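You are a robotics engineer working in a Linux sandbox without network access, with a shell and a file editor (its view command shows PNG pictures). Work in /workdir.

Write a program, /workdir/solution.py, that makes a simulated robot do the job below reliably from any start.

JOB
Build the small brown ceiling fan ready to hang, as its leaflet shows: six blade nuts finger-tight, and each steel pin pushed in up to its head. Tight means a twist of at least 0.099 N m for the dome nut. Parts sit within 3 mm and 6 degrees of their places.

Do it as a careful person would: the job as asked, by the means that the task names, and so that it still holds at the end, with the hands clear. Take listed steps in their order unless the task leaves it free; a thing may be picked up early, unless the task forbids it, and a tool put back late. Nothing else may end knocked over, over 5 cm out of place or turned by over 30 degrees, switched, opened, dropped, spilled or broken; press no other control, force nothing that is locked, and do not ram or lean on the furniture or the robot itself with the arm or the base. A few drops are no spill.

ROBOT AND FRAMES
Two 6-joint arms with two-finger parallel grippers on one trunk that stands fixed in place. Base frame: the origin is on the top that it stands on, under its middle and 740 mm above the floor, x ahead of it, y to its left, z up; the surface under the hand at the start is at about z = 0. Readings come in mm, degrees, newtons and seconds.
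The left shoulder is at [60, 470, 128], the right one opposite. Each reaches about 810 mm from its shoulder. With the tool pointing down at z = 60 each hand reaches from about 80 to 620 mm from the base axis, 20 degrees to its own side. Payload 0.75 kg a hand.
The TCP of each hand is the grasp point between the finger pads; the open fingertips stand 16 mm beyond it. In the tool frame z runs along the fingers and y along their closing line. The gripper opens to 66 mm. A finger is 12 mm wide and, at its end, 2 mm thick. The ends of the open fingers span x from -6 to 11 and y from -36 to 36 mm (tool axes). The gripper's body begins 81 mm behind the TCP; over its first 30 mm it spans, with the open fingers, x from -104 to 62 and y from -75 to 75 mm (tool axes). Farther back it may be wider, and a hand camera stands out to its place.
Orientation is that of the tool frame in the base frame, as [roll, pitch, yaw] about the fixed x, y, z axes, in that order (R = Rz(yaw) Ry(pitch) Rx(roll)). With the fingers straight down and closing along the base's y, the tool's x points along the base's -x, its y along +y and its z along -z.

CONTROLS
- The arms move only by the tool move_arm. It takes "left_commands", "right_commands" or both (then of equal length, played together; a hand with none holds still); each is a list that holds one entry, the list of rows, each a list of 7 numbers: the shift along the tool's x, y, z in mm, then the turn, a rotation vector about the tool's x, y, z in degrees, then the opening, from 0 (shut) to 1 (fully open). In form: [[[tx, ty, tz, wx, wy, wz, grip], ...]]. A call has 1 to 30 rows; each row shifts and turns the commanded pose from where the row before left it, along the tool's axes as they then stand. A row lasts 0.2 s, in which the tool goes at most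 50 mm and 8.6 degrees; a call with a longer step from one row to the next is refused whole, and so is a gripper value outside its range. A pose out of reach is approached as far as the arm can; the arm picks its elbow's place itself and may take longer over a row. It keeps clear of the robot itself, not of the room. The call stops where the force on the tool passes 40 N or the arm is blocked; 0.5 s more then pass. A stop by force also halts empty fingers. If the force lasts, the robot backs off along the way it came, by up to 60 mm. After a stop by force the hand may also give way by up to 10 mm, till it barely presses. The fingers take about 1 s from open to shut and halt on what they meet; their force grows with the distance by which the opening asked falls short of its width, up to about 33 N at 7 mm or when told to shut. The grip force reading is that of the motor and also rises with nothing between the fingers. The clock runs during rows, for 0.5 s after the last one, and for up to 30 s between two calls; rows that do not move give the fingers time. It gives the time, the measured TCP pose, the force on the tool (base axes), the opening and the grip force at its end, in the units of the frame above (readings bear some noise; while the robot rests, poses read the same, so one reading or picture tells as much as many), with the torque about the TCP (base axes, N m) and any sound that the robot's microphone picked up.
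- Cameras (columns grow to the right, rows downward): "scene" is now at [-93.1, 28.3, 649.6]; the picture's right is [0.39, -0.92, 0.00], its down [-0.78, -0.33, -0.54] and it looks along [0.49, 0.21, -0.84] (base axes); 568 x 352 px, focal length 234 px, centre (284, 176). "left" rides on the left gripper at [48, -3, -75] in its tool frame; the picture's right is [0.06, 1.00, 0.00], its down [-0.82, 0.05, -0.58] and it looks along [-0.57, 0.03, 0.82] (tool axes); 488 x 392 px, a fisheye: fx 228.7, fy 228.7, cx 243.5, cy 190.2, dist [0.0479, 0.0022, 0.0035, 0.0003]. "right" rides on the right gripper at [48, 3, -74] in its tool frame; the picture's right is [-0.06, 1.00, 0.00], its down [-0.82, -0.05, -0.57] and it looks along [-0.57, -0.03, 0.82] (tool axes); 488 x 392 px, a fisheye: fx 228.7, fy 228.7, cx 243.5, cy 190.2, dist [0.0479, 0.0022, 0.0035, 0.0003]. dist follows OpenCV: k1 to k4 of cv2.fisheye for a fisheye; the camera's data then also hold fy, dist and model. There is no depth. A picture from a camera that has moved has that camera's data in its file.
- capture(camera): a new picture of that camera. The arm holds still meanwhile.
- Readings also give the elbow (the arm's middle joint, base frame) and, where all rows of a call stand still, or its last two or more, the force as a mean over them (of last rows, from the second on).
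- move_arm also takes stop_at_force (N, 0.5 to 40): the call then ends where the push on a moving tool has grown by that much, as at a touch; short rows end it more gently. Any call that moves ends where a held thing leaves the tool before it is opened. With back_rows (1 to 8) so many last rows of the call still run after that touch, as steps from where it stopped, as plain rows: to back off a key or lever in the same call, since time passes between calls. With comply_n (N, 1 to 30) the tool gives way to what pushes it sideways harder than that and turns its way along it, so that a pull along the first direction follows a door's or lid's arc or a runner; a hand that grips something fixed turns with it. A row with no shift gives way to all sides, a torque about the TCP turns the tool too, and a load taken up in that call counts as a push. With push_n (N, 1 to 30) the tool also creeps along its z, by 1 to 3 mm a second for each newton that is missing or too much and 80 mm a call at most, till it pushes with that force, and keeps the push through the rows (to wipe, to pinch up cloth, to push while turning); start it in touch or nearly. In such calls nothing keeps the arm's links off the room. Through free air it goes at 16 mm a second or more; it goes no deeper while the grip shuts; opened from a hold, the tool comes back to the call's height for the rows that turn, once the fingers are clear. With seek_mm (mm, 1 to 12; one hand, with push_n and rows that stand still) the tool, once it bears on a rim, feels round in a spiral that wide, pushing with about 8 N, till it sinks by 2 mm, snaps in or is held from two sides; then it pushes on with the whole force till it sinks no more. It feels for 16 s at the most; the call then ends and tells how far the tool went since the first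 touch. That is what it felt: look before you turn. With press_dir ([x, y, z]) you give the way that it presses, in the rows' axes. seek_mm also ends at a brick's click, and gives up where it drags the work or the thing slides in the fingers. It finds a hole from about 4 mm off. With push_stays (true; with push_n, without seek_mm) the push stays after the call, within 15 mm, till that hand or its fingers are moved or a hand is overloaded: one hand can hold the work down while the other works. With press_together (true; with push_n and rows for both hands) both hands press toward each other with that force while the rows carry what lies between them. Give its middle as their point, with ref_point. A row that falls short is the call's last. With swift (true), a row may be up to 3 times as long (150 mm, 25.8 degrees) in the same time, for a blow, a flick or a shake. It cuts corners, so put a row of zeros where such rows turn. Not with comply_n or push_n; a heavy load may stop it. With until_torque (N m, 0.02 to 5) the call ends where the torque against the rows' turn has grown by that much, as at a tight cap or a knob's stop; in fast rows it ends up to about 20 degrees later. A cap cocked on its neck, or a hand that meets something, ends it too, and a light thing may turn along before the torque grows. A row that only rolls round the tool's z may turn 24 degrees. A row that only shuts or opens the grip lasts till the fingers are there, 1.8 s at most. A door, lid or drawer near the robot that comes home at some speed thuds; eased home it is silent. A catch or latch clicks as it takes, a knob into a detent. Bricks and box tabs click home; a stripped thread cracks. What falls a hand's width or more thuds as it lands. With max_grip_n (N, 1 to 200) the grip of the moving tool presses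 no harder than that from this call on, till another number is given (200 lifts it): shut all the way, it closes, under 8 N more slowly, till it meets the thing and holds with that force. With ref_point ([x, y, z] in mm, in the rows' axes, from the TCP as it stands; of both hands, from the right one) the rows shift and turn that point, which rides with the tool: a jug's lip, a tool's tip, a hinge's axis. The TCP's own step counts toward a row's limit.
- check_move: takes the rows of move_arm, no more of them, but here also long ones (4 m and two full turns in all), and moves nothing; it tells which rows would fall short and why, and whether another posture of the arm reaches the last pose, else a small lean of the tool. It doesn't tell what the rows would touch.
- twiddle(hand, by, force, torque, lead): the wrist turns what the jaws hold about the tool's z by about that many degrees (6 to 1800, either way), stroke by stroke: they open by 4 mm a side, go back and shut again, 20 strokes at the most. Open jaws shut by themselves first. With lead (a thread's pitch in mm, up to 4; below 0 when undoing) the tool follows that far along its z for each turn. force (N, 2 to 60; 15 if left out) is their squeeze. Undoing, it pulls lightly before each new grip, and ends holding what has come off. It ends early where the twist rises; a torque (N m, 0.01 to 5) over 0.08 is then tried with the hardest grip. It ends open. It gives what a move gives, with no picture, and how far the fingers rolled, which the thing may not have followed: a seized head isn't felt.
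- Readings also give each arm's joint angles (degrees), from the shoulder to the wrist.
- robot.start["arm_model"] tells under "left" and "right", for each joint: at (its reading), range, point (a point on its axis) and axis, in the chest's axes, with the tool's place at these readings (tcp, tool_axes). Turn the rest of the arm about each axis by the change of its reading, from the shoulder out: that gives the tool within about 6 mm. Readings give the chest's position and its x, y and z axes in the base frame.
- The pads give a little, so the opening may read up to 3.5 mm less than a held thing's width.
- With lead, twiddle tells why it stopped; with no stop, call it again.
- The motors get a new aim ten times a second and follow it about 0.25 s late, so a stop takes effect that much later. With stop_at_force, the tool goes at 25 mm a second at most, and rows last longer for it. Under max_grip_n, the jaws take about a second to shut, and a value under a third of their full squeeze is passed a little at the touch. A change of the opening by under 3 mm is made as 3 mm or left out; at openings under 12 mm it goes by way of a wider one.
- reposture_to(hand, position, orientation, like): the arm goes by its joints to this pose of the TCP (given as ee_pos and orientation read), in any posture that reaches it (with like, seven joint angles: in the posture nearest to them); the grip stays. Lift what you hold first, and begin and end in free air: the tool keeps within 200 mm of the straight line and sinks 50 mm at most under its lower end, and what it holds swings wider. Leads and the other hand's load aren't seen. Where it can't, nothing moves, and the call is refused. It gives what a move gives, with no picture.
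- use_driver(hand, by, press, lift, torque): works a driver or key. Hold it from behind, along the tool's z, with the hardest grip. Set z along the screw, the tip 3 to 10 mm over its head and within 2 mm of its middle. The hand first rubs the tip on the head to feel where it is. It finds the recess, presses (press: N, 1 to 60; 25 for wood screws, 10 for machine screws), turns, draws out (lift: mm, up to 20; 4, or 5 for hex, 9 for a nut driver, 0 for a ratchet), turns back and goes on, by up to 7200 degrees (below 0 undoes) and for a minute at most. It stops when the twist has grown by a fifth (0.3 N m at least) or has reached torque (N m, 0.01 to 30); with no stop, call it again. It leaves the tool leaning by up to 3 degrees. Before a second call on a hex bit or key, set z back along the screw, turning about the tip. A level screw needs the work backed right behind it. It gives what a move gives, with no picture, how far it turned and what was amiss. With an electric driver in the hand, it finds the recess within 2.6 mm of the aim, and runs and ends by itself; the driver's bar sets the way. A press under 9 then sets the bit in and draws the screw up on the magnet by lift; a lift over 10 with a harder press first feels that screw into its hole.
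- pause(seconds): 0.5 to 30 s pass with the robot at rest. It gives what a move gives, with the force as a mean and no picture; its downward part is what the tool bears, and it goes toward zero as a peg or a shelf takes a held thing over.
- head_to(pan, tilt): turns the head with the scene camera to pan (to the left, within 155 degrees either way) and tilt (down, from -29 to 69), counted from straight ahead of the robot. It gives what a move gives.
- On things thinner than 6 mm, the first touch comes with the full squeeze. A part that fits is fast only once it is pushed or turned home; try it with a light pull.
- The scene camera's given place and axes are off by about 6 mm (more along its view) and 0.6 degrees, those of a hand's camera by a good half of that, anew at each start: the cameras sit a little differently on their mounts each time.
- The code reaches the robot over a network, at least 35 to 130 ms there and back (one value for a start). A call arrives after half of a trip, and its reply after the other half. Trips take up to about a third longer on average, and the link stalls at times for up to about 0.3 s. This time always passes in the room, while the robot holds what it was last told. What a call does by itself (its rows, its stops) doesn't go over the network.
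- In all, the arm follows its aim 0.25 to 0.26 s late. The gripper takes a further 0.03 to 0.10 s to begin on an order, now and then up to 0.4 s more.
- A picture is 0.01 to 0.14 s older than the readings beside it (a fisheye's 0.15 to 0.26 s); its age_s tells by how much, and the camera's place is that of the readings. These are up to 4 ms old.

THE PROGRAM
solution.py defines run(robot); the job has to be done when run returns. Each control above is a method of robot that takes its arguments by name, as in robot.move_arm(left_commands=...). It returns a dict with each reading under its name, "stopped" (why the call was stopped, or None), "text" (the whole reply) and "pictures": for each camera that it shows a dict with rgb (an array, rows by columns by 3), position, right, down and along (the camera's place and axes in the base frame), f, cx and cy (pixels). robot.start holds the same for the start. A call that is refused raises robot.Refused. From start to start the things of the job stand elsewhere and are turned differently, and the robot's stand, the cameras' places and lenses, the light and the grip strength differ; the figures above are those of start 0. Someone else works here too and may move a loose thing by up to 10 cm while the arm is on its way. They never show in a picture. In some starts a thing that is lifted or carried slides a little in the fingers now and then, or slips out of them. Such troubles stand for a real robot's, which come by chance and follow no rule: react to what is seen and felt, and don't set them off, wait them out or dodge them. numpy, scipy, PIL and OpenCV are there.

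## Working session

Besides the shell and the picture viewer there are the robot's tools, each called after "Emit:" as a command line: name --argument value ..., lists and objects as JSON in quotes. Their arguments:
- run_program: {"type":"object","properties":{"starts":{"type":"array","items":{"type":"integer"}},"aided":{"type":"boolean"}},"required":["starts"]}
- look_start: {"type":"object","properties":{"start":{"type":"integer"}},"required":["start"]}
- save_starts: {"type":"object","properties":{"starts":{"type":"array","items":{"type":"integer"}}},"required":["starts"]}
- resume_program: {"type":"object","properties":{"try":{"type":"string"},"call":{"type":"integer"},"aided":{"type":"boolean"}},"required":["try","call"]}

Start 0 reads:
t: 0.0
left_ee_pos: [326.7, 452.8, 324.1]
left_orientation: [179.9, -0.7, 180.0]
left_wrist_force: [0.0, 0.1, -0.2]
left_torque: [0.0, 0.01, 0.01]
left_gripper_width: 66.1
left_grip_force: 0.1
left_joint angles: [3.7, -14.3, 0.0, 86.8, -0.1, 108.2, 3.7]
left_elbow: [43.9, 471.0, 432.9]
right_ee_pos: [300.6, -469.6, 324.9]
right_orientation: [-180.0, -0.7, 179.9]
right_wrist_force: [0.6, -0.3, 0.3]
right_torque: [0.02, -0.02, -0.02]
right_gripper_width: 66.1
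right_grip_force: 0.0
right_joint angles: [0.1, -19.1, 0.0, 90.9, 0.0, 109.0, 0.2]
right_elbow: [18.1, -470.1, 431.1]
chest position: [0.0, -0.0, 127.9]
chest axes: [[1.0, 0.0, 0.0], [0.0, 1.0, 0.0], [0.0, 0.0, 1.0]]
head pan, tilt: [22.9, 57.5]
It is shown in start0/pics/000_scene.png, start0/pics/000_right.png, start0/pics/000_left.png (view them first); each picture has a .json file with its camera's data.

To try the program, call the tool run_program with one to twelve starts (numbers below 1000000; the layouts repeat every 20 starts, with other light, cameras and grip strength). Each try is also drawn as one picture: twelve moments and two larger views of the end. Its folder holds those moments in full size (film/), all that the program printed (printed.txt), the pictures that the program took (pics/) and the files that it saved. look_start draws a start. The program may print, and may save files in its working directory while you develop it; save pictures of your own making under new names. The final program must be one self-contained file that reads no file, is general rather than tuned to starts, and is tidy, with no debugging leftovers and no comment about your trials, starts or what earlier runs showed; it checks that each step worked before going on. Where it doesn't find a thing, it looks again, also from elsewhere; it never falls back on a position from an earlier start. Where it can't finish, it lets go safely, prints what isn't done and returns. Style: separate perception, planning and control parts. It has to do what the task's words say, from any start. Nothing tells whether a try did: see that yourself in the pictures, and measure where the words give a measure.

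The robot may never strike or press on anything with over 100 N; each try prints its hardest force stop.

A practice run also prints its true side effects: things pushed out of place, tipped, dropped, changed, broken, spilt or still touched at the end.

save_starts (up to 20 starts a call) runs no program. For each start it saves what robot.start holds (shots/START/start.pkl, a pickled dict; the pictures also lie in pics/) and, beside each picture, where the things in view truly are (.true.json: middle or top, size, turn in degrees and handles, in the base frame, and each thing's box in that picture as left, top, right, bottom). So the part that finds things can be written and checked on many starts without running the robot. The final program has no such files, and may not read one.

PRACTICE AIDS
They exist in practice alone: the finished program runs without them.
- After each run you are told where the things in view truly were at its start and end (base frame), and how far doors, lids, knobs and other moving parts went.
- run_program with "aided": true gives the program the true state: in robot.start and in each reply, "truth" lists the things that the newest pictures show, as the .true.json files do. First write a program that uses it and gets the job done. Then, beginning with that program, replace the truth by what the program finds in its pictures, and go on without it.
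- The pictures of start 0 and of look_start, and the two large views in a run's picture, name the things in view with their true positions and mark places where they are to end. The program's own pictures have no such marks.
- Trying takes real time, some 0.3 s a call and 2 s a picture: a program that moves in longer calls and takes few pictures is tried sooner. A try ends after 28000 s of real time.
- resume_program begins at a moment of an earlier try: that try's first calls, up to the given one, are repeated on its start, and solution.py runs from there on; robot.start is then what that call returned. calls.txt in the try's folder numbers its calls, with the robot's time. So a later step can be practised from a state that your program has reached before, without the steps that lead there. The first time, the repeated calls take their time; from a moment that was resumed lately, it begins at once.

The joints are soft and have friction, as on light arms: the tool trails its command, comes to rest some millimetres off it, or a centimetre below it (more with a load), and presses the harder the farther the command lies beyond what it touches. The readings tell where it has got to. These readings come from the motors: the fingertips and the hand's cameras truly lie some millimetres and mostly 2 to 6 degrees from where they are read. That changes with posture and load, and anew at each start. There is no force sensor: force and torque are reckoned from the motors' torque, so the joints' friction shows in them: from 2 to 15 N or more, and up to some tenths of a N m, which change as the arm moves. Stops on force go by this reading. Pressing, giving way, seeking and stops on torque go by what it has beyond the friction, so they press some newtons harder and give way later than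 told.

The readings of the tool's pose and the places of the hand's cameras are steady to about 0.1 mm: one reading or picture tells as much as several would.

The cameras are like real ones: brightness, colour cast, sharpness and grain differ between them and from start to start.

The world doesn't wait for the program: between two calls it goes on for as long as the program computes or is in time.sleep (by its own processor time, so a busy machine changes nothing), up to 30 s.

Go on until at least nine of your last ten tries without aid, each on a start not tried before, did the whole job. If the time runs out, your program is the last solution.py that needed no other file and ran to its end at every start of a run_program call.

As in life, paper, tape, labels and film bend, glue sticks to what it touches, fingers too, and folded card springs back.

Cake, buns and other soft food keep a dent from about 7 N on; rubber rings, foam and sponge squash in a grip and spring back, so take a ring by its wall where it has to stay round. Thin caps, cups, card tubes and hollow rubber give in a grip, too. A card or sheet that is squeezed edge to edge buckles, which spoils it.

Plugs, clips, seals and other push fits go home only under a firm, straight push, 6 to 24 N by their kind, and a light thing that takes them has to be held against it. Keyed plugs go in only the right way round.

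```bash
cd /workdir; ls -laR . | head -50; cat start0/pics/*.json; nproc; free -g; python3 -V; pip list 2>/dev/null
```

```text
.:
total 16
drwxr-xr-x  4 agent agent 4096 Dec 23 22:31 .
drwxr-xr-x 22 root  root  4096 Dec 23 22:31 ..
drwxr-xr-x  2 agent agent 4096 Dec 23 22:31 pics
drwxr-xr-x  3 agent agent 4096 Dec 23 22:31 start0

./pics:
total 8
drwxr-xr-x 2 agent agent 4096 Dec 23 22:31 .
drwxr-xr-x 4 agent agent 4096 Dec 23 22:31 ..

./start0:
total 12
drwxr-xr-x 3 agent agent 4096 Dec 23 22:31 .
drwxr-xr-x 4 agent agent 4096 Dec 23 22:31 ..
drwxr-xr-x 2 agent agent 4096 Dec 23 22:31 pics

./start0/pics:
total 920
drwxr-xr-x 2 agent agent   4096 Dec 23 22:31 .
drwxr-xr-x 3 agent agent   4096 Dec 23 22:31 ..
-rw-r--r-- 1 agent agent    267 Jan  1  1970 000_left.json
-rw-r--r-- 1 agent agent 291623 Jan  1  1970 000_left.png
-rw-r--r-- 1 agent agent    272 Jan  1  1970 000_right.json
-rw-r--r-- 1 agent agent 267929 Jan  1  1970 000_right.png
-rw-r--r-- 1 agent agent    193 Jan  1  1970 000_scene.json
-rw-r--r-- 1 agent agent 352437 Jan  1  1970 000_scene.png
{"position": [279.4, 450.2, 398.0], "right": [-0.0595, 0.9982, 0.0037], "down": [0.8247, 0.0471, 0.5636], "along": [0.5624, 0.0366, -0.826], "f": 228.7, "cx": 243.5, "cy": 190.2, "fy": 228.7, "dist": [0.0479, 0.0022, 0.0035, 0.0003], "model": "fisheye", "age_s": 0.2}{"position": [253.5, -465.2, 399.4], "right": [0.0621, 0.9981, -0.0004], "down": [0.8246, -0.051, 0.5633], "along": [0.5622, -0.0354, -0.8262], "f": 228.7, "cx": 243.5, "cy": 190.2, "fy": 228.7, "dist": [0.0479, 0.0022, 0.0035, 0.0003], "model": "fisheye", "age_s": 0.217}{"position": [-93.1, 28.3, 649.6], "right": [0.3895, -0.921, 0.0], "down": [-0.7769, -0.3286, -0.5371], "along": [0.4946, 0.2092, -0.8435], "f": 234.0, "cx": 284.0, "cy": 176.0, "age_s":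 0.029}2
               total        used        free      shared  buff/cache   available
Mem:               3           0           3           0           0           3
Swap:              0           0           0
Python 3.13.15
```

View /workdir/start0/pics/000_scene.png

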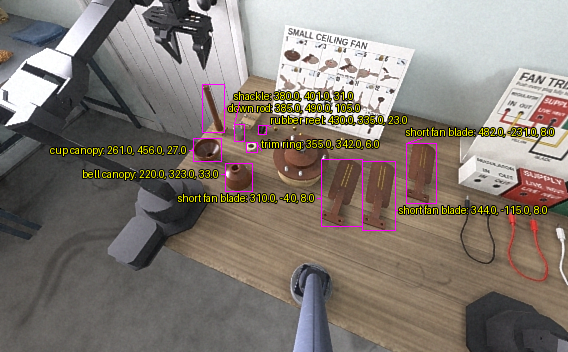

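View /workdir/start0/pics/000_right.png

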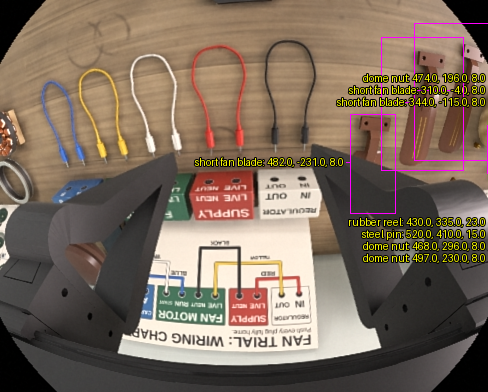

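View /workdir/start0/pics/000_left.png

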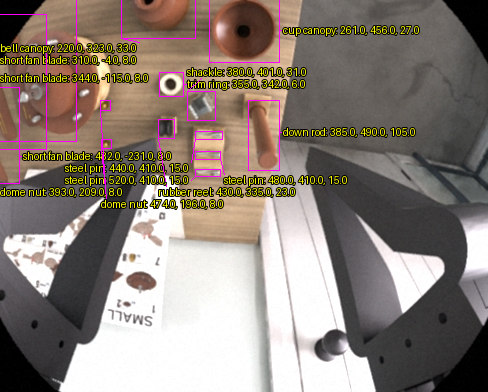

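Emit:
save_starts --starts '[0,1,2,3,4,5,6,7,8,9,10,11,12,13,14,15,16,17,18,19]'

```text
shots/0: start.pkl, pics/000_scene.true.json, pics/000_right.true.json, pics/000_left.true.json
shots/1: start.pkl, pics/000_scene.true.json, pics/000_right.true.json, pics/000_left.true.json
shots/2: start.pkl, pics/000_scene.true.json, pics/000_right.true.json, pics/000_left.true.json
shots/3: start.pkl, pics/000_scene.true.json, pics/000_right.true.json, pics/000_left.true.json
shots/4: start.pkl, pics/000_scene.true.json, pics/000_right.true.json, pics/000_left.true.json
shots/5: start.pkl, pics/000_scene.true.json, pics/000_right.true.json, pics/000_left.true.json
shots/6: start.pkl, pics/000_scene.true.json, pics/000_right.true.json, pics/000_left.true.json
shots/7: start.pkl, pics/000_scene.true.json, pics/000_right.true.json, pics/000_left.true.json
shots/8: start.pkl, pics/000_scene.true.json, pics/000_right.true.json, pics/000_left.true.json
shots/9: start.pkl, pics/000_scene.true.json, pics/000_right.true.json, pics/000_left.true.json
shots/10: start.pkl, pics/000_scene.true.json, pics/000_right.true.json, pics/000_left.true.json
shots/11: start.pkl, pics/000_scene.true.json, pics/000_right.true.json, pics/000_left.true.json
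shots/12: start.pkl, pics/000_scene.true.json, pics/000_right.true.json, pics/000_left.true.json
shots/13: start.pkl, pics/000_scene.true.json, pics/000_right.true.json, pics/000_left.true.json
shots/14: start.pkl, pics/000_scene.true.json, pics/000_right.true.json, pics/000_left.true.json
shots/15: start.pkl, pics/000_scene.true.json, pics/000_right.true.json, pics/000_left.true.json
shots/16: start.pkl, pics/000_scene.true.json, pics/000_right.true.json, pics/000_left.true.json
shots/17: start.pkl, pics/000_scene.true.json, pics/000_right.true.json, pics/000_left.true.json
shots/18: start.pkl, pics/000_scene.true.json, pics/000_right.true.json, pics/000_left.true.json
shots/19: start.pkl, pics/000_scene.true.json, pics/000_right.true.json, pics/000_left.true.json
```

Emit:
look_start --start 1

```text
t: 0.0
left_ee_pos: [284.8, 361.0, 266.2]
left_orientation: [179.7, -0.7, 179.9]
left_wrist_force: [-0.1, -0.7, -0.3]
left_torque: [0.0, 0.03, -0.02]
left_gripper_width: 65.9
left_grip_force: 0.1
left_joint angles: [25.8, -19.7, 0.0, 102.9, 0.0, 97.6, 25.7]
left_elbow: [19.1, 489.9, 431.1]
right_ee_pos: [300.8, -470.0, 325.2]
right_orientation: [179.9, -0.7, 179.8]
right_wrist_force: [0.1, -0.4, -0.1]
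right_torque: [0.06, 0.0, -0.01]
right_gripper_width: 65.9
right_grip_force: 0.1
right_joint angles: [-0.1, -19.1, 0.0, 90.9, 0.1, 108.9, 0.1]
right_elbow: [18.0, -469.9, 430.9]
chest position: [-0.0, 0.1, 127.9]
chest axes: [[1.0, 0.0, 0.0], [0.0, 1.0, 0.0], [0.0, 0.0, 1.0]]
head pan, tilt: [5.3, 63.8]
pictures: runs/002_start1/pics/000_scene.png, runs/002_start1/pics/000_right.png, runs/002_start1/pics/000_left.png
```

```bash
cd /workdir; ls shots/0 shots/0/pics; for c in scene left right; do python3 -c "
import json
d=json.load(open('shots/0/pics/000_$c.true.json'))
print(type(d))
for t in (d if isinstance(d,list) else d.items()): print(t)
"; done; python3 -c "
import pickle
d=pickle.load(open('shots/0/start.pkl','rb'))
for k,v in d.items():
    if k!='pictures': print(k,v)
for k,v in d['pictures'].items(): print(k,{a:(b if a!='rgb' else b.shape) for a,b in v.items()})
"; python3 -c "import cv2,scipy,numpy,PIL;print(cv2.__version__,scipy.__version__,numpy.__version__,PIL.__version__)"; python3 -c "import matplotlib"; python3 -c "import mujoco"; python3 -c "import torch"; python3 -c "import sklearn"; which gcc
```

```text
shots/0:
pics
start.pkl

shots/0/pics:
000_left.json
000_left.png
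000_left.true.json
000_right.json
000_right.png
000_right.true.json
000_scene.json
000_scene.png
000_scene.true.json
<class 'dict'>
('time_s', 0.0)
('things', [{'name': 'short fan blade', 'centre': [310.0, -4.0, 8.0], 'size': [244.0, 80.0, 16.0], 'yaw': -1.0, 'tilt': 0, 'foot_top_z': [0.0, 16.0], 'box': [321, 159, 362, 226]}, {'name': 'short fan blade', 'centre': [344.0, -115.0, 8.0], 'size': [244.0, 80.0, 16.0], 'yaw': 2.0, 'tilt': 0, 'foot_top_z': [0.0, 16.0], 'box': [362, 161, 395, 230]}, {'name': 'short fan blade', 'centre': [482.0, -231.0, 8.0], 'size': [244.0, 80.0, 16.0], 'yaw': -1.0, 'tilt': 0, 'foot_top_z': [0.0, 16.0], 'box': [406, 143, 436, 203]}, {'name': 'down rod', 'centre': [385.0, 490.0, 105.0], 'size': [28.0, 28.0, 190.0], 'yaw': -90.0, 'tilt': 0, 'foot_top_z': [10.0, 200.0], 'box': [202, 84, 224, 132]}, {'name': 'steel pin', 'centre': [440.0, 410.0, 15.0], 'size': [13.0, 13.0, 48.0], 'yaw': -177.0, 'tilt': 90, 'foot_top_z': [8.0, 21.0]}, {'name': 'bell canopy', 'centre': [220.0, 323.0, 33.0], 'size': [90.0, 90.0, 66.0], 'yaw': -90.0, 'tilt': 0, 'foot_top_z': [0.0, 66.0], 'box': [225, 163, 252, 191]}, {'name': 'trim ring', 'centre': [355.0, 342.0, 6.0], 'size': [36.0, 36.0, 12.0], 'yaw': -76.0, 'tilt': 0, 'foot_top_z': [0.0, 12.0], 'box': [246, 142, 257, 152]}, {'name': 'cup canopy', 'centre': [261.0, 456.0, 27.0], 'size': [88.0, 88.0, 54.0], 'yaw': -79.0, 'tilt': 0, 'foot_top_z': [0.0, 54.0], 'box': [193, 138, 221, 161]}, {'name': 'shackle', 'centre': [380.0, 401.0, 31.0], 'size': [28.0, 28.0, 61.0], 'yaw': -59.0, 'tilt': 0, 'foot_top_z': [0.0, 61.0], 'box': [234, 124, 244, 141]}, {'name': 'steel pin', 'centre': [480.0, 410.0, 15.0], 'size': [13.0, 13.0, 48.0], 'yaw': -3.0, 'tilt': 90, 'foot_top_z': [8.0, 21.0]}, {'name': 'rubber reel', 'centre': [430.0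, 335.0, 23.0], 'size': [30.0, 30.0, 19.0], 'yaw': 0.0, 'tilt': 90, 'foot_top_z': [8.0, 38.0], 'box': [258, 125, 266, 134]}, {'name': 'steel pin', 'centre': [520.0, 410.0, 15.0], 'size': [13.0, 13.0, 48.0], 'yaw': -177.0, 'tilt': 90, 'foot_top_z': [8.0, 21.0]}, {'name': 'dome nut', 'centre': [393.0, 209.0, 8.0], 'size': [13.0, 15.0, 15.0], 'yaw': -83.0, 'tilt': 0, 'foot_top_z': [0.0, 15.0]}, {'name': 'dome nut', 'centre': [468.0, 296.0, 8.0], 'size': [13.0, 15.0, 15.0], 'yaw': -92.0, 'tilt': 0, 'foot_top_z': [0.0, 15.0]}, {'name': 'dome nut', 'centre': [497.0, 230.0, 8.0], 'size': [13.0, 15.0, 15.0], 'yaw': -88.0, 'tilt': 0, 'foot_top_z': [0.0, 15.0]}, {'name': 'dome nut', 'centre': [474.0, 196.0, 8.0], 'size': [13.0, 15.0, 15.0], 'yaw': -126.0, 'tilt': 0, 'foot_top_z': [0.0, 15.0]}])
<class 'dict'>
('time_s', 0.0)
('things', [{'name': 'short fan blade', 'centre': [310.0, -4.0, 8.0], 'size': [244.0, 80.0, 16.0], 'yaw': -1.0, 'tilt': 0, 'foot_top_z': [0.0, 16.0], 'box': [-32, -18, 76, 141]}, {'name': 'short fan blade', 'centre': [344.0, -115.0, 8.0], 'size': [244.0, 80.0, 16.0], 'yaw': 2.0, 'tilt': 0, 'foot_top_z': [0.0, 16.0], 'box': [-33, 14, 46, 149]}, {'name': 'short fan blade', 'centre': [482.0, -231.0, 8.0], 'size': [244.0, 80.0, 16.0], 'yaw': -1.0, 'tilt': 0, 'foot_top_z': [0.0, 16.0], 'box': [-35, 87, 19, 183]}, {'name': 'down rod', 'centre': [385.0, 490.0, 105.0], 'size': [28.0, 28.0, 190.0], 'yaw': -90.0, 'tilt': 0, 'foot_top_z': [10.0, 200.0], 'box': [248, 100, 279, 170]}, {'name': 'steel pin', 'centre': [440.0, 410.0, 15.0], 'size': [13.0, 13.0, 48.0], 'yaw': -177.0, 'tilt': 90, 'foot_top_z': [8.0, 21.0], 'box': [195, 131, 222, 139]}, {'name': 'bell canopy', 'centre': [220.0, 323.0, 33.0], 'size': [90.0, 90.0, 66.0], 'yaw': -90.0, 'tilt': 0, 'foot_top_z': [0.0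, 66.0], 'box': [121, -29, 195, 38]}, {'name': 'trim ring', 'centre': [355.0, 342.0, 6.0], 'size': [36.0, 36.0, 12.0], 'yaw': -76.0, 'tilt': 0, 'foot_top_z': [0.0, 12.0], 'box': [159, 72, 183, 96]}, {'name': 'cup canopy', 'centre': [261.0, 456.0, 27.0], 'size': [88.0, 88.0, 54.0], 'yaw': -79.0, 'tilt': 0, 'foot_top_z': [0.0, 54.0], 'box': [209, -1, 279, 62]}, {'name': 'shackle', 'centre': [380.0, 401.0, 31.0], 'size': [28.0, 28.0, 61.0], 'yaw': -59.0, 'tilt': 0, 'foot_top_z': [0.0, 61.0], 'box': [187, 91, 215, 120]}, {'name': 'steel pin', 'centre': [480.0, 410.0, 15.0], 'size': [13.0, 13.0, 48.0], 'yaw': -3.0, 'tilt': 90, 'foot_top_z': [8.0, 21.0], 'box': [195, 151, 220, 159]}, {'name': 'rubber reel', 'centre': [430.0, 335.0, 23.0], 'size': [30.0, 30.0, 19.0], 'yaw': 0.0, 'tilt': 90, 'foot_top_z': [8.0, 38.0], 'box': [158, 119, 174, 138]}, {'name': 'steel pin', 'centre': [520.0, 410.0, 15.0], 'size': [13.0, 13.0, 48.0], 'yaw': -177.0, 'tilt': 90, 'foot_top_z': [8.0, 21.0], 'box': [195, 169, 220, 176]}, {'name': 'dome nut', 'centre': [393.0, 209.0, 8.0], 'size': [13.0, 15.0, 15.0], 'yaw': -83.0, 'tilt': 0, 'foot_top_z': [0.0, 15.0], 'box': [100, 100, 110, 110]}, {'name': 'dome nut', 'centre': [468.0, 296.0, 8.0], 'size': [13.0, 15.0, 15.0], 'yaw': -92.0, 'tilt': 0, 'foot_top_z': [0.0, 15.0]}, {'name': 'dome nut', 'centre': [497.0, 230.0, 8.0], 'size': [13.0, 15.0, 15.0], 'yaw': -88.0, 'tilt': 0, 'foot_top_z': [0.0, 15.0]}, {'name': 'dome nut', 'centre': [474.0, 196.0, 8.0], 'size': [13.0, 15.0, 15.0], 'yaw': -126.0, 'tilt': 0, 'foot_top_z': [0.0, 15.0], 'box': [101, 139, 111, 148]}])
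<class 'dict'>
('time_s', 0.0)
('things', [{'name': 'short fan blade', 'centre': [310.0, -4.0, 8.0], 'size': [244.0, 80.0, 16.0], 'yaw': -1.0, 'tilt': 0, 'foot_top_z': [0.0, 16.0], 'box': [414, 23, 505, 160]}, {'name': 'short fan blade', 'centre': [344.0, -115.0, 8.0], 'size': [244.0, 80.0, 16.0], 'yaw': 2.0, 'tilt': 0, 'foot_top_z': [0.0, 16.0], 'box': [381, 37, 463, 170]}, {'name': 'short fan blade', 'centre': [482.0, -231.0, 8.0], 'size': [244.0, 80.0, 16.0], 'yaw': -1.0, 'tilt': 0, 'foot_top_z': [0.0, 16.0], 'box': [350, 114, 395, 213]}, {'name': 'down rod', 'centre': [385.0, 490.0, 105.0], 'size': [28.0, 28.0, 190.0], 'yaw': -90.0, 'tilt': 0, 'foot_top_z': [10.0, 200.0]}, {'name': 'steel pin', 'centre': [440.0, 410.0, 15.0], 'size': [13.0, 13.0, 48.0], 'yaw': -177.0, 'tilt': 90, 'foot_top_z': [8.0, 21.0]}, {'name': 'bell canopy', 'centre': [220.0, 323.0, 33.0], 'size': [90.0, 90.0, 66.0], 'yaw': -90.0, 'tilt': 0, 'foot_top_z': [0.0, 66.0]}, {'name': 'trim ring', 'centre': [355.0, 342.0, 6.0], 'size': [36.0, 36.0, 12.0], 'yaw': -76.0, 'tilt': 0, 'foot_top_z': [0.0, 12.0]}, {'name': 'cup canopy', 'centre': [261.0, 456.0, 27.0], 'size': [88.0, 88.0, 54.0], 'yaw': -79.0, 'tilt': 0, 'foot_top_z': [0.0, 54.0]}, {'name': 'shackle', 'centre': [380.0, 401.0, 31.0], 'size': [28.0, 28.0, 61.0], 'yaw': -59.0, 'tilt': 0, 'foot_top_z': [0.0, 61.0]}, {'name': 'steel pin', 'centre': [480.0, 410.0, 15.0], 'size': [13.0, 13.0, 48.0], 'yaw': -3.0, 'tilt': 90, 'foot_top_z': [8.0, 21.0]}, {'name': 'rubber reel', 'centre': [430.0, 335.0, 23.0], 'size': [30.0, 30.0, 19.0], 'yaw': 0.0, 'tilt': 90, 'foot_top_z': [8.0, 38.0], 'box': [519, 157, 521, 164]}, {'name': 'steel pin', 'centre': [520.0, 410.0, 15.0], 'size': [13.0, 13.0, 48.0], 'yaw': -177.0, 'tilt': 90, 'foot_top_z': [8.0, 21.0], 'box':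 [518, 182, 522, 185]}, {'name': 'dome nut', 'centre': [393.0, 209.0, 8.0], 'size': [13.0, 15.0, 15.0], 'yaw': -83.0, 'tilt': 0, 'foot_top_z': [0.0, 15.0]}, {'name': 'dome nut', 'centre': [468.0, 296.0, 8.0], 'size': [13.0, 15.0, 15.0], 'yaw': -92.0, 'tilt': 0, 'foot_top_z': [0.0, 15.0], 'box': [506, 164, 512, 170]}, {'name': 'dome nut', 'centre': [497.0, 230.0, 8.0], 'size': [13.0, 15.0, 15.0], 'yaw': -88.0, 'tilt': 0, 'foot_top_z': [0.0, 15.0], 'box': [491, 172, 497, 179]}, {'name': 'dome nut', 'centre': [474.0, 196.0, 8.0], 'size': [13.0, 15.0, 15.0], 'yaw': -126.0, 'tilt': 0, 'foot_top_z': [0.0, 15.0], 'box': [487, 166, 494, 173]}])
stopped None
text t: 0.0
left_ee_pos: [326.7, 452.8, 324.1]
left_orientation: [179.9, -0.7, 180.0]
left_wrist_force: [0.0, 0.1, -0.2]
left_torque: [0.0, 0.01, 0.01]
left_gripper_width: 66.1
left_grip_force: 0.1
left_joint angles: [3.7, -14.3, 0.0, 86.8, -0.1, 108.2, 3.7]
left_elbow: [43.9, 471.0, 432.9]
right_ee_pos: [300.6, -469.6, 324.9]
right_orientation: [-180.0, -0.7, 179.9]
right_wrist_force: [0.6, -0.3, 0.3]
right_torque: [0.02, -0.02, -0.02]
right_gripper_width: 66.1
right_grip_force: 0.0
right_joint angles: [0.1, -19.1, 0.0, 90.9, 0.0, 109.0, 0.2]
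right_elbow: [18.1, -470.1, 431.1]
chest position: [0.0, -0.0, 127.9]
chest axes: [[1.0, 0.0, 0.0], [0.0, 1.0, 0.0], [0.0, 0.0, 1.0]]
head pan, tilt: [22.9, 57.5]
t 0.0
left_ee_pos [326.7, 452.8, 324.1]
left_orientation [179.9, -0.7, 180.0]
left_wrist_force [0.0, 0.1, -0.2]
left_torque [0.0, 0.01, 0.01]
left_gripper_width 66.1
left_grip_force 0.1
left_joint angles [3.7, -14.3, 0.0, 86.8, -0.1, 108.2, 3.7]
left_elbow [43.9, 471.0, 432.9]
right_ee_pos [300.6, -469.6, 324.9]
right_orientation [-180.0, -0.7, 179.9]
right_wrist_force [0.6, -0.3, 0.3]
right_torque [0.02, -0.02, -0.02]
right_gripper_width 66.1
right_grip_force 0.0
right_joint angles [0.1, -19.1, 0.0, 90.9, 0.0, 109.0, 0.2]
right_elbow [18.1, -470.1, 431.1]
chest position [0.0, -0.0, 127.9]
chest axes [[1.0, 0.0, 0.0], [0.0, 1.0, 0.0], [0.0, 0.0, 1.0]]
head pan, tilt [22.9, 57.5]
arm_model {'left': {'at': [3.73, -14.27, 0.0, 86.78, -0.08, 108.24, 3.69], 'range': [[-175.0, 175.0], [-104.0, 70.0], [0.0, 0.0], [2.0, 178.0], [-175.0, 175.0], [-105.0, 126.0], [-175.0, 175.0]], 'point': [[60.0, 470.0, -48.0], [60.0, 470.0, 0.0], [60.0, 470.0, 0.0], [43.8, 471.1, 305.5], [234.2, 458.6, 365.6], [329.3, 452.4, 395.6], [328.0, 452.7, 290.9]], 'axis': [[0.0, 0.0, -1.0], [0.0651, 0.9979, 0.0], [0.0, 0.0, 0.0], [0.0651, 0.9979, 0.0], [-0.9518, 0.062, -0.3005], [0.0646, 0.9979, 0.0013], [0.013, -0.0021, 0.9999]], 'slides': [False, False, False, False, False, False, False], 'tcp': [326.8, 452.9, 195.9], 'tool_axes': [[-0.9999, -0.0005, 0.0122], [-0.0004, 1.0, 0.0022], [-0.0122, 0.0021, -0.9999]]}, 'right': {'at': [0.13, -19.09, 0.0, 90.9, -0.04, 108.95, 0.17], 'range': [[-175.0, 175.0], [-104.0, 70.0], [0.0, 0.0], [2.0, 178.0], [-175.0, 175.0], [-105.0, 126.0], [-175.0, 175.0]], 'point': [[60.0, -470.0, -48.0], [60.0, -470.0,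 0.0], [60.0, -470.0, 0.0], [18.2, -470.1, 303.0], [208.2, -469.7, 365.5], [303.2, -469.4, 396.7], [301.8, -469.5, 291.9]], 'axis': [[0.0, 0.0, 1.0], [-0.0023, 1.0, 0.0], [0.0, 0.0, 0.0], [-0.0023, 1.0, 0.0], [0.95, 0.0022, 0.3122], [-0.0021, 1.0, -0.0006], [-0.0133, -0.0007, -0.9999]], 'slides': [False, False, False, False, False, False, False], 'tcp': [300.6, -469.6, 196.9], 'tool_axes': [[-0.9999, 0.0016, 0.0125], [0.0016, 1.0, -0.0007], [-0.0125, -0.0007, -0.9999]]}}
scene {'position': array([-93.1,  28.3, 649.6]), 'right': array([ 0.3895, -0.921 ,  0.    ]), 'down': array([-0.7769, -0.3286, -0.5371]), 'along': array([ 0.4946,  0.2092, -0.8435]), 'f': 234.0, 'cx': 284.0, 'cy': 176.0, 'age_s': 0.029, 'rgb': (352, 568, 3)}
right {'position': array([ 253.5, -465.2,  399.4]), 'right': array([ 6.210e-02,  9.981e-01, -4.000e-04]), 'down': array([ 0.8246, -0.051 ,  0.5633]), 'along': array([ 0.5622, -0.0354, -0.8262]), 'f': 228.7, 'cx': 243.5, 'cy': 190.2, 'fy': 228.7, 'dist': array([0.0479, 0.0022, 0.0035, 0.0003]), 'model': 'fisheye', 'age_s': 0.217, 'rgb': (392, 488, 3)}
left {'position': array([279.4, 450.2, 398. ]), 'right': array([-0.0595,  0.9982,  0.0037]), 'down': array([0.8247, 0.0471, 0.5636]), 'along': array([ 0.5624,  0.0366, -0.826 ]), 'f': 228.7, 'cx': 243.5, 'cy': 190.2, 'fy': 228.7, 'dist': array([0.0479, 0.0022, 0.0035, 0.0003]), 'model': 'fisheye', 'age_s': 0.2, 'rgb': (392, 488, 3)}
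4.12.0 1.16.1 2.3.5 12.3.0Traceback (most recent call last):
  File "<string>", line 1, in <module>
    import matplotlib
ModuleNotFoundError: No module named 'matplotlib'
Traceback (most recent call last):
  File "<string>", line 1, in <module>
    import torch
ModuleNotFoundError: No module named 'torch'
Traceback (most recent call last):
  File "<string>", line 1, in <module>
    import sklearn
ModuleNotFoundError: No module named 'sklearn'
which: no gcc in (/usr/local/sbin:/usr/local/bin:/usr/sbin:/usr/bin:/sbin:/bin)
```

View /workdir/runs/002_start1/pics/000_scene.png

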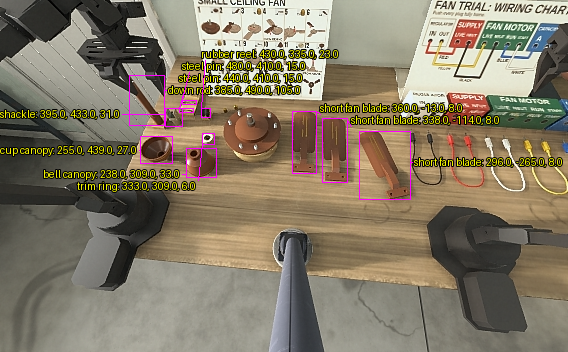

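```bash
cd /workdir; mkdir -p tools view; cat > tools/zoom.py <<'E'
import sys,cv2
f,x0,y0,x1,y1,s=sys.argv[1],*map(int,sys.argv[2:7])
im=cv2.imread(f)[y0:y1,x0:x1]
cv2.imwrite(sys.argv[7] if len(sys.argv)>7 else '/workdir/view/z.png',cv2.resize(im,None,fx=s,fy=s,interpolation=cv2.INTER_CUBIC))
E
python3 tools/zoom.py shots/0/pics/000_scene.png 180 10 450 240 5 view/a.png
python3 - <<'E'
import json,pickle
for s in range(20):
    seen={}
    for c in ('scene','left','right'):
        for t in json.load(open(f'shots/{s}/pics/000_{c}.true.json'))['things']:
            seen[(t['name'],tuple(t['centre']))]=t
    d=pickle.load(open(f'shots/{s}/start.pkl','rb'))
    print(s,d['left_ee_pos'],d['right_ee_pos'],d['head pan, tilt'],d['chest position'])
    names=sorted(set(k[0] for k in seen))
    for n in names:
        print('   ',n,[(*[int(x) for x in t['centre']],int(t['yaw'])) for k,t in seen.items() if k[0]==n])
E
```

```text
0 [326.7, 452.8, 324.1] [300.6, -469.6, 324.9] [22.9, 57.5] [0.0, -0.0, 127.9]
    bell canopy [(220, 323, 33, -90)]
    cup canopy [(261, 456, 27, -79)]
    dome nut [(393, 209, 8, -83), (468, 296, 8, -92), (497, 230, 8, -88), (474, 196, 8, -126)]
    down rod [(385, 490, 105, -90)]
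    rubber reel [(430, 335, 23, 0)]
    shackle [(380, 401, 31, -59)]
    short fan blade [(310, -4, 8, -1), (344, -115, 8, 2), (482, -231, 8, -1)]
    steel pin [(440, 410, 15, -177), (480, 410, 15, -3), (520, 410, 15, -177)]
    trim ring [(355, 342, 6, -76)]
1 [284.8, 361.0, 266.2] [300.8, -470.0, 325.2] [5.3, 63.8] [-0.0, 0.1, 127.9]
    bell canopy [(238, 309, 33, -82)]
    cup canopy [(255, 439, 27, -62)]
    dome nut [(460, 275, 8, -62), (435, 166, 8, -117), (477, 240, 8, -77), (405, 93, 8, -53)]
    down rod [(385, 490, 105, -90)]
    rubber reel [(430, 335, 23, 0)]
    shackle [(395, 433, 31, -86)]
    short fan blade [(360, -13, 8, 1), (338, -114, 8, 1), (296, -265, 8, 18)]
    steel pin [(440, 410, 15, -177), (480, 410, 15, -3), (520, 410, 15, -177)]
    trim ring [(333, 309, 6, -95)]
2 [324.0, 359.0, 266.2] [301.0, -470.3, 325.1] [17.0, 54.7] [-0.1, -0.1, 127.9]
    bell canopy [(165, 229, 33, -103)]
    cup canopy [(231, 444, 27, -58)]
    dome nut [(389, 240, 8, -114), (479, 292, 8, -71), (490, 226, 8, -114), (460, 149, 8, -99)]
    down rod [(385, 490, 105, -90)]
    rubber reel [(430, 335, 23, 0)]
    shackle [(392, 382, 31, -94)]
    short fan blade [(315, -2, 8, 4), (362, -120, 8, 2), (323, -239, 8, 2)]
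    steel pin [(440, 410, 15, -177), (480, 410, 15, -3), (520, 410, 15, -177)]
    trim ring [(318, 296, 6, -63)]
3 [284.6, 439.1, 350.5] [300.6, -470.2, 324.8] [5.2, 52.0] [0.0, -0.2, 128.1]
    bell canopy [(183, 267, 33, -96)]
    cup canopy [(297, 397, 27, -100)]
    dome nut [(388, 365, 8, -109), (499, 325, 8, -104), (501, 261, 8, -100), (451, 140, 8, -123)]
    down rod [(385, 490, 105, -90)]
    rubber reel [(430, 335, 23, 0)]
    shackle [(384, 418, 31, -75)]
    short fan blade [(389, -6, 8, 4), (370, -112, 8, 0), (259, -248, 8, -19)]
    steel pin [(440, 410, 15, -177), (480, 410, 15, -3), (520, 410, 15, -177)]
    trim ring [(378, 256, 6, -91)]
4 [273.5, 401.8, 390.5] [300.8, -469.8, 325.1] [7.9, 64.5] [0.0, -0.1, 127.9]
    bell canopy [(152, 213, 33, -69)]
    cup canopy [(229, 367, 27, -123)]
    dome nut [(500, 329, 8, -73), (450, 242, 8, -91), (443, 201, 8, -92), (408, 66, 8, -77)]
    down rod [(385, 490, 105, -90)]
    rubber reel [(430, 335, 23, 0)]
    shackle [(360, 401, 31, -91)]
    short fan blade [(370, -5, 8, 0), (380, -105, 8, -2), (297, -243, 8, 7)]
    steel pin [(440, 410, 15, -177), (480, 410, 15, -3), (520, 410, 15, -177)]
    trim ring [(380, 264, 6, -88)]
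5 [284.7, 414.1, 374.9] [300.9, -469.4, 325.3] [14.6, 55.8] [0.0, -0.0, 127.9]
    bell canopy [(282, 322, 33, -109)]
    cup canopy [(276, 450, 27, -96)]
    dome nut [(434, 234, 8, -60), (459, 277, 8, -62), (449, 142, 8, -63), (497, 252, 8, -62)]
    down rod [(385, 490, 105, -90)]
    rubber reel [(430, 335, 23, 0)]
    shackle [(375, 399, 31, -109)]
    short fan blade [(371, -7, 8, 1), (363, -109, 8, 2), (465, -213, 8, 1)]
    steel pin [(440, 410, 15, -177), (480, 410, 15, -3), (520, 410, 15, -177)]
    trim ring [(377, 342, 6, -85)]
6 [345.6, 454.3, 331.8] [301.0, -470.2, 325.2] [10.8, 53.4] [0.1, 0.1, 128.1]
    bell canopy [(165, 216, 33, -61)]
    cup canopy [(253, 351, 27, -75)]
    dome nut [(444, 227, 8, -58), (480, 250, 8, -107), (430, 94, 8, -110), (441, 269, 8, -96)]
    down rod [(385, 490, 105, -90)]
    rubber reel [(430, 335, 23, 0)]
    shackle [(396, 430, 31, -97)]
    short fan blade [(384, -7, 8, 3), (370, -112, 8, 0), (432, -257, 8, 15)]
    steel pin [(440, 410, 15, -177), (480, 410, 15, -3), (520, 410, 15, -177)]
    trim ring [(310, 246, 6, -80)]
7 [336.8, 420.6, 339.5] [300.9, -470.7, 325.0] [1.1, 54.2] [0.2, 0.1, 127.9]
    bell canopy [(217, 335, 33, -90)]
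    cup canopy [(233, 468, 27, -98)]
    dome nut [(451, 197, 8, -117), (409, 191, 8, -104), (449, 141, 8, -56), (500, 217, 8, -75)]
    down rod [(385, 490, 105, -90)]
    rubber reel [(430, 335, 23, 0)]
    shackle [(372, 410, 31, -94)]
    short fan blade [(314, 3, 8, 0), (378, -105, 8, -5), (304, -234, 8, -1)]
    steel pin [(440, 410, 15, -177), (480, 410, 15, -3), (520, 410, 15, -177)]
    trim ring [(423, 251, 6, -116)]
8 [265.7, 362.1, 316.3] [300.7, -470.5, 325.2] [8.7, 58.6] [0.2, 0.0, 128.0]
    bell canopy [(208, 316, 33, -87)]
    cup canopy [(253, 448, 27, -91)]
    dome nut [(460, 261, 8, -115), (444, 162, 8, -83), (419, 82, 8, -55), (467, 75, 8, -58)]
    down rod [(385, 490, 105, -90)]
    rubber reel [(430, 335, 23, 0)]
    shackle [(370, 405, 31, -110)]
    short fan blade [(245, -1, 8, 3), (367, -111, 8, -1), (325, -243, 8, -18)]
    steel pin [(440, 410, 15, -177), (480, 410, 15, -3), (520, 410, 15, -177)]
    trim ring [(321, 277, 6, -68)]
9 [285.4, 306.5, 351.1] [300.7, -470.2, 324.8] [6.2, 50.4] [0.1, 0.1, 128.0]
    bell canopy [(287, 318, 33, -81)]
    cup canopy [(286, 470, 27, -101)]
    dome nut [(530, 334, 8, -108), (448, 216, 8, -82), (496, 209, 8, -86), (450, 138, 8, -122)]
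    down rod [(385, 490, 105, -90)]
    rubber reel [(430, 335, 23, 0)]
    shackle [(455, 292, 31, -85)]
    short fan blade [(274, -12, 8, 1), (370, -112, 8, 0), (313, -257, 8, -8)]
    steel pin [(440, 410, 15, -177), (480, 410, 15, -3), (520, 410, 15, -177)]
    trim ring [(387, 241, 6, -96)]
10 [301.2, 341.8, 266.2] [300.7, -470.2, 325.1] [15.6, 61.7] [-0.0, 0.0, 128.0]
    bell canopy [(242, 326, 33, -81)]
    cup canopy [(242, 469, 27, -97)]
    dome nut [(377, 224, 8, -78), (424, 161, 8, -80), (451, 234, 8, -91), (503, 162, 8, -73)]
    down rod [(385, 490, 105, -90)]
    rubber reel [(430, 335, 23, 0)]
    shackle [(373, 409, 31, -81)]
    short fan blade [(370, -5, 8, 0), (370, -112, 8, 0), (357, -261, 8, 18)]
    steel pin [(440, 410, 15, -177), (480, 410, 15, -3), (520, 410, 15, -177)]
    trim ring [(362, 336, 6, -70)]
11 [347.8, 370.7, 289.3] [300.6, -469.5, 325.1] [0.3, 53.6] [-0.1, 0.0, 128.0]
    bell canopy [(280, 323, 33, -88)]
    cup canopy [(273, 453, 27, -66)]
    dome nut [(438, 202, 8, -117), (500, 256, 8, -53), (409, 246, 8, -115), (436, 158, 8, -75)]
    down rod [(385, 490, 105, -90)]
    rubber reel [(430, 335, 23, 0)]
    shackle [(368, 424, 31, -114)]
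    short fan blade [(351, -5, 8, 4), (370, -112, 8, 0), (290, -264, 8, -20)]
    steel pin [(440, 410, 15, -177), (480, 410, 15, -3), (520, 410, 15, -177)]
    trim ring [(289, 234, 6, -110)]
12 [356.7, 461.9, 320.1] [300.5, -470.3, 324.8] [16.8, 61.4] [0.0, 0.1, 128.2]
    bell canopy [(232, 315, 33, -110)]
    cup canopy [(256, 454, 27, -95)]
    dome nut [(427, 195, 8, -67), (420, 149, 8, -114), (459, 94, 8, -125), (385, 245, 8, -57)]
    down rod [(385, 490, 105, -90)]
    rubber reel [(430, 335, 23, 0)]
    shackle [(379, 382, 31, -82)]
    short fan blade [(392, -12, 8, 0), (377, -112, 8, -1), (331, -245, 8, -14)]
    steel pin [(440, 410, 15, -177), (480, 410, 15, -3), (520, 410, 15, -177)]
    trim ring [(349, 315, 6, -88)]
13 [315.5, 399.2, 323.3] [300.4, -470.8, 325.1] [16.5, 54.2] [0.1, -0.1, 127.9]
    bell canopy [(237, 330, 33, -93)]
    cup canopy [(237, 447, 27, -91)]
    dome nut [(503, 344, 8, -113), (377, 236, 8, -96), (472, 300, 8, -109), (456, 98, 8, -112)]
    down rod [(385, 490, 105, -90)]
    rubber reel [(430, 335, 23, 0)]
    shackle [(360, 375, 31, -81)]
    short fan blade [(358, -14, 8, 1), (382, -116, 8, -1), (331, -260, 8, -13)]
    steel pin [(440, 410, 15, -177), (480, 410, 15, -3), (520, 410, 15, -177)]
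    trim ring [(398, 281, 6, -85)]
14 [322.8, 344.3, 266.1] [301.0, -470.3, 325.2] [11.0, 47.1] [0.1, 0.1, 128.0]
    bell canopy [(236, 301, 33, -93)]
    cup canopy [(227, 438, 27, -79)]
    dome nut [(422, 244, 8, -86), (488, 276, 8, -120), (423, 91, 8, -113), (418, 174, 8, -122)]
    down rod [(385, 490, 105, -90)]
    rubber reel [(430, 335, 23, 0)]
    shackle [(361, 417, 31, -127)]
    short fan blade [(365, -9, 8, 3), (370, -112, 8, 0), (396, -246, 8, 13)]
    steel pin [(440, 410, 15, -177), (480, 410, 15, -3), (520, 410, 15, -177)]
    trim ring [(322, 318, 6, -100)]
15 [365.9, 413.0, 266.3] [300.9, -470.2, 325.4] [6.5, 58.4] [-0.1, -0.0, 128.0]
    bell canopy [(161, 224, 33, -105)]
    cup canopy [(270, 380, 27, -96)]
    dome nut [(373, 394, 8, -108), (495, 306, 8, -94), (443, 136, 8, -63), (491, 178, 8, -78)]
    down rod [(385, 490, 105, -90)]
    rubber reel [(430, 335, 23, 0)]
    shackle [(442, 282, 31, -89)]
    short fan blade [(345, -2, 8, -4), (381, -111, 8, 1), (402, -218, 8, 4)]
    steel pin [(440, 410, 15, -177), (480, 410, 15, -3), (520, 410, 15, -177)]
    trim ring [(339, 275, 6, -113)]
16 [322.0, 367.0, 299.2] [300.7, -470.2, 325.2] [15.9, 58.6] [-0.2, 0.1, 128.2]
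    bell canopy [(173, 288, 33, -83)]
    cup canopy [(233, 448, 27, -102)]
    dome nut [(402, 227, 8, -70), (483, 311, 8, -55), (452, 258, 8, -111), (450, 129, 8, -64)]
    down rod [(385, 490, 105, -90)]
    rubber reel [(430, 335, 23, 0)]
    shackle [(369, 367, 31, -65)]
    short fan blade [(317, -6, 8, 4), (370, -112, 8, 0), (357, -220, 8, -4)]
    steel pin [(440, 410, 15, -177), (480, 410, 15, -3), (520, 410, 15, -177)]
    trim ring [(300, 302, 6, -78)]
17 [276.5, 394.5, 320.8] [300.8, -469.7, 324.8] [15.8, 48.1] [0.1, -0.1, 128.1]
    bell canopy [(255, 313, 33, -88)]
    cup canopy [(240, 475, 27, -95)]
    dome nut [(459, 195, 8, -69), (504, 285, 8, -106), (417, 75, 8, -120), (486, 140, 8, -55)]
    down rod [(385, 490, 105, -90)]
    rubber reel [(430, 335, 23, 0)]
    shackle [(399, 381, 31, -67)]
    short fan blade [(348, -1, 8, 2), (366, -116, 8, -2), (508, -224, 8, 0)]
    steel pin [(440, 410, 15, -177), (480, 410, 15, -3), (520, 410, 15, -177)]
    trim ring [(367, 243, 6, -56)]
18 [365.8, 461.3, 297.1] [300.9, -470.4, 325.4] [5.0, 59.3] [0.1, -0.0, 127.9]
    bell canopy [(216, 316, 33, -58)]
    cup canopy [(267, 450, 27, -68)]
    dome nut [(458, 235, 8, -66), (408, 225, 8, -109), (436, 151, 8, -70), (448, 84, 8, -81)]
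    down rod [(385, 490, 105, -90)]
    rubber reel [(430, 335, 23, 0)]
    shackle [(375, 427, 31, -98)]
    short fan blade [(385, -2, 8, -2), (361, -114, 8, -3), (411, -256, 8, -8)]
    steel pin [(440, 410, 15, -177), (480, 410, 15, -3), (520, 410, 15, -177)]
    trim ring [(348, 346, 6, -90)]
19 [234.7, 346.7, 371.4] [300.5, -470.3, 325.5] [24.4, 58.1] [0.0, 0.0, 127.8]
    bell canopy [(199, 315, 33, -87)]
    cup canopy [(227, 457, 27, -61)]
    dome nut [(459, 211, 8, -85), (405, 370, 8, -62), (460, 290, 8, -93), (434, 68, 8, -62)]
    down rod [(385, 490, 105, -90)]
    rubber reel [(430, 335, 23, 0)]
    shackle [(357, 431, 31, -93)]
    short fan blade [(329, -5, 8, -4), (345, -116, 8, 1), (414, -262, 8, -14)]
    steel pin [(440, 410, 15, -177), (480, 410, 15, -3), (520, 410, 15, -177)]
    trim ring [(317, 312, 6, -109)]
```

View /workdir/view/a.png

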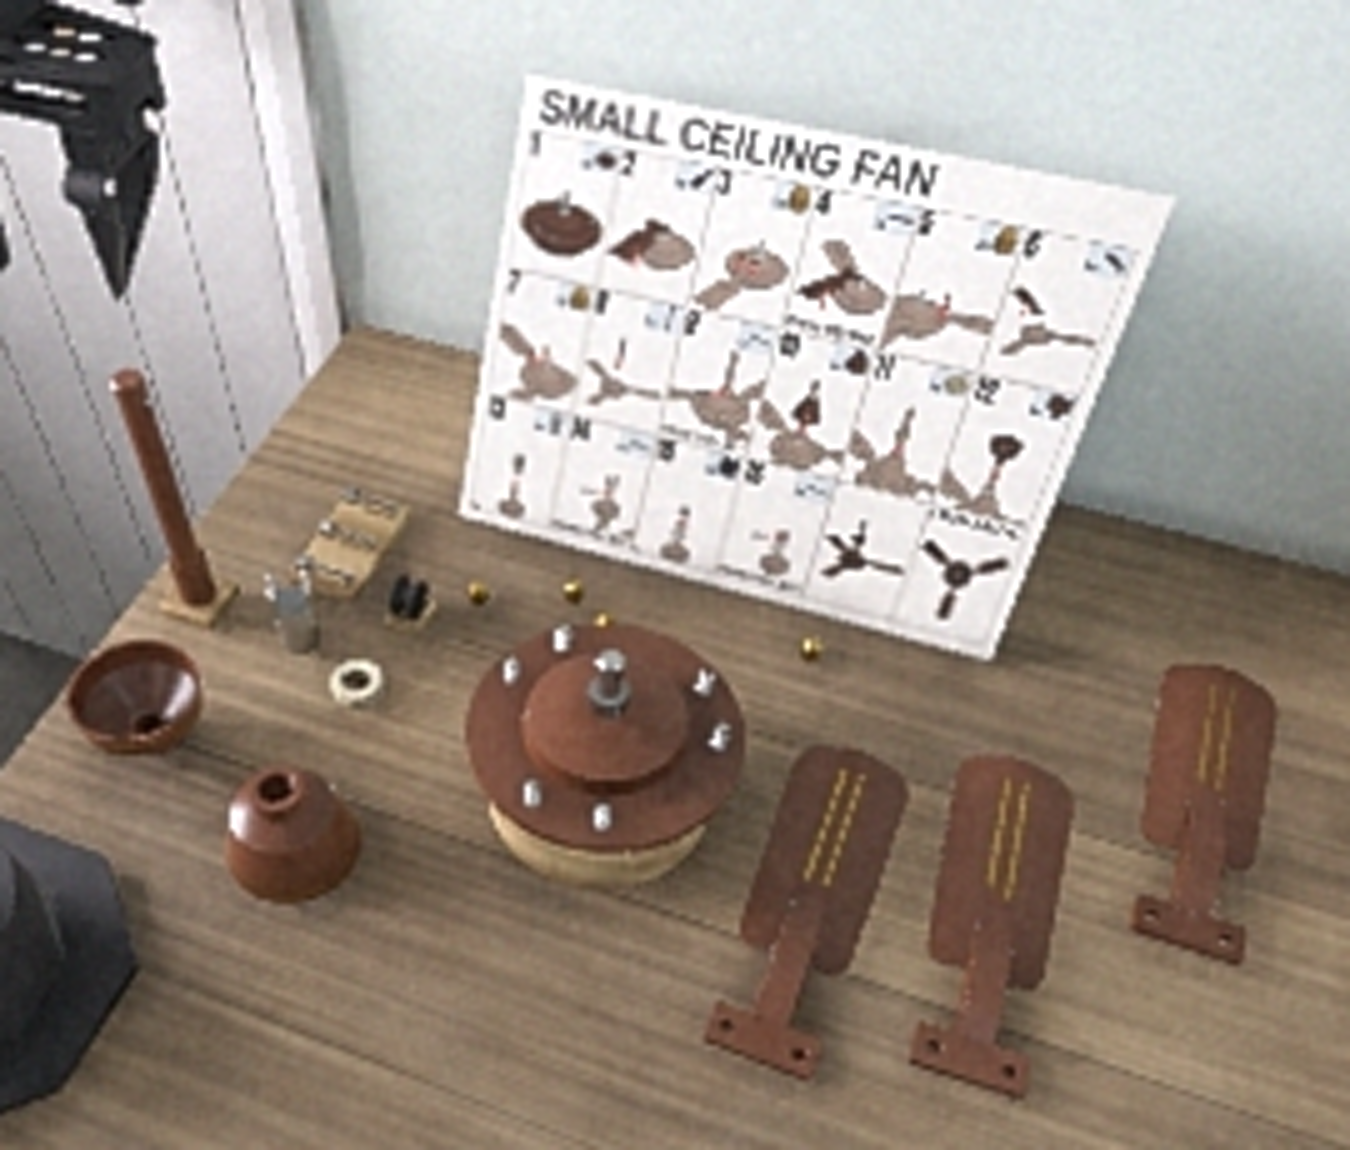

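```bash
cd /workdir; python3 - <<'E'
import pickle,numpy as np
d=pickle.load(open('shots/0/start.pkl','rb'))
p=d['pictures']['scene']
def ray(u,v): return p['along']+p['right']*(u-p['cx'])/p['f']+p['down']*(v-p['cy'])/p['f']
def hit(u,v,z):
    r=ray(u,v);return p['position']+r*(z-p['position'][2])/r[2]
for n,(u,v),z in [('BL',(460,515),0),('BR',(995,658),0),('wall',(350,325),0),('wall',(1340,570),0),('motor',(607,735),60),('motor',(607,735),80),('base',(598,815),0)]:
    print(n,hit(180+u/5,10+v/5,z).round())
for (u,v) in [(528,75),(1175,197)]:
    r=ray(180+u/5,10+v/5)
    for x in (540,580,620): print(x,(p['position']+r*(x-p['position'][0])/r[0]).round())
E
python3 -c "import mujoco;print(mujoco.__version__)"; python3 - <<'E'
import pkgutil
print([m.name for m in pkgutil.iter_modules() if 'site-packages' in str(m.module_finder)])
E
```

```text
BL [542. 349.   0.]
BR [559. -71.   0.]
wall [728. 543.   0.]
wall [ 750. -298.    0.]
motor [339. 152.  60.]
motor [325. 148.  80.]
base [319. 146.   0.]
540 [540. 291. 335.]
580 [580. 308. 315.]
620 [620. 325. 295.]
540 [540. -44. 341.]
580 [580. -48. 321.]
620 [620. -53. 302.]
3.10.0
['OpenGL', 'PIL', 'absl', 'etils', 'fsspec', 'glfw', 'importlib_resources', 'mujoco', 'numpy', 'scipy', 'typing_extensions', 'zipp']
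```

```bash
cd /workdir; mkdir -p dev; cat > dev/lib0.py <<'E'
import numpy as np, cv2, pickle, time
from scipy.spatial.transform import Rotation as Rot

def rpy(a): return Rot.from_euler('xyz', a, degrees=True).as_matrix()
def rv(v): return Rot.from_rotvec(np.asarray(v,float), degrees=True).as_matrix()
DOWN = np.diag([-1.,1,-1])
def tool(yaw=0,pitch=0,roll=0):
    # pitch>0: fingers lean forward (along yaw direction)
    return rv([0,0,yaw])@rv([0,-pitch,0])@DOWN@rv([0,0,roll])
LOG=[]
class Arm:
    def __init__(s,robot,side):
        s.r=robot;s.side=side;s.last=robot.start;s.grip=1.0
    @property
    def p(s): return np.array(s.last[s.side+'_ee_pos'])
    @property
    def R(s): return rpy(s.last[s.side+'_orientation'])
    def rows(s,rows,**k):
        s.last=s.r.move_arm(**{s.side+'_commands':[[[float(x) for x in r] for r in rows]]},**k)
        LOG.append({a:b for a,b in s.last.items() if a!='pictures'})
        return s.last
    def plan(s,p0,R0,p,R,step=30,ang=7):
        w=Rot.from_matrix(R0.T@R).as_rotvec(degrees=True)
        n=int(max(1,np.ceil(np.linalg.norm(p-p0)/step),np.ceil(np.linalg.norm(w)/ang)))
        rows=[]
        for i in range(n):
            Ri=R0@rv(w*i/n)
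            rows.append([*(Ri.T@(p-p0)/n),*(w/n),s.grip])
        return rows
    def go(s,p,R=None,**k):
        p=np.array(p,float);R=s.R if R is None else R
        rows=s.plan(s.p,s.R,p,R)
        while rows:
            r=s.rows(rows[:30],**k);rows=rows[30:]
        e=Rot.from_matrix(s.R@R.T).as_rotvec(degrees=True)
        print(s.side,'go',p.round(1),'err',(s.p-p).round(1),e.round(1),'F',r[s.side+'_wrist_force'],r['stopped'],'J',r[s.side+'_joint angles'],list(r.get('pictures',{})))
        return r
    def snap(s,cam=None):
        r=s.r.capture(camera=cam or s.side)
        LOG.append(r)
        return r
E
cat dev/lib0.py > solution.py; cat >> solution.py <<'E'
def run(robot):
    L=Arm(robot,'left');R=Arm(robot,'right')
    r=L.go([330,350,300],tool(0,0)); print(r['text'])
    r=L.rows([[0,0,0,0,0,0,1]]);print(L.p)
    r=L.rows([[0,0,0,0,0,0,1]]);print(L.p)
    r=L.snap();print(r['text'],r.keys())
    for y,z in [(280,290),(140,290),(30,290),(30,200),(140,200),(280,200),(280,130)]:
        L.go([470,y,z],tool(-15 if y<200 else 0,60)); L.snap()
    L.go([400,280,300],tool(0,30))
    pickle.dump(LOG,open('log.pkl','wb'))
E
```

```text
(no output)
```

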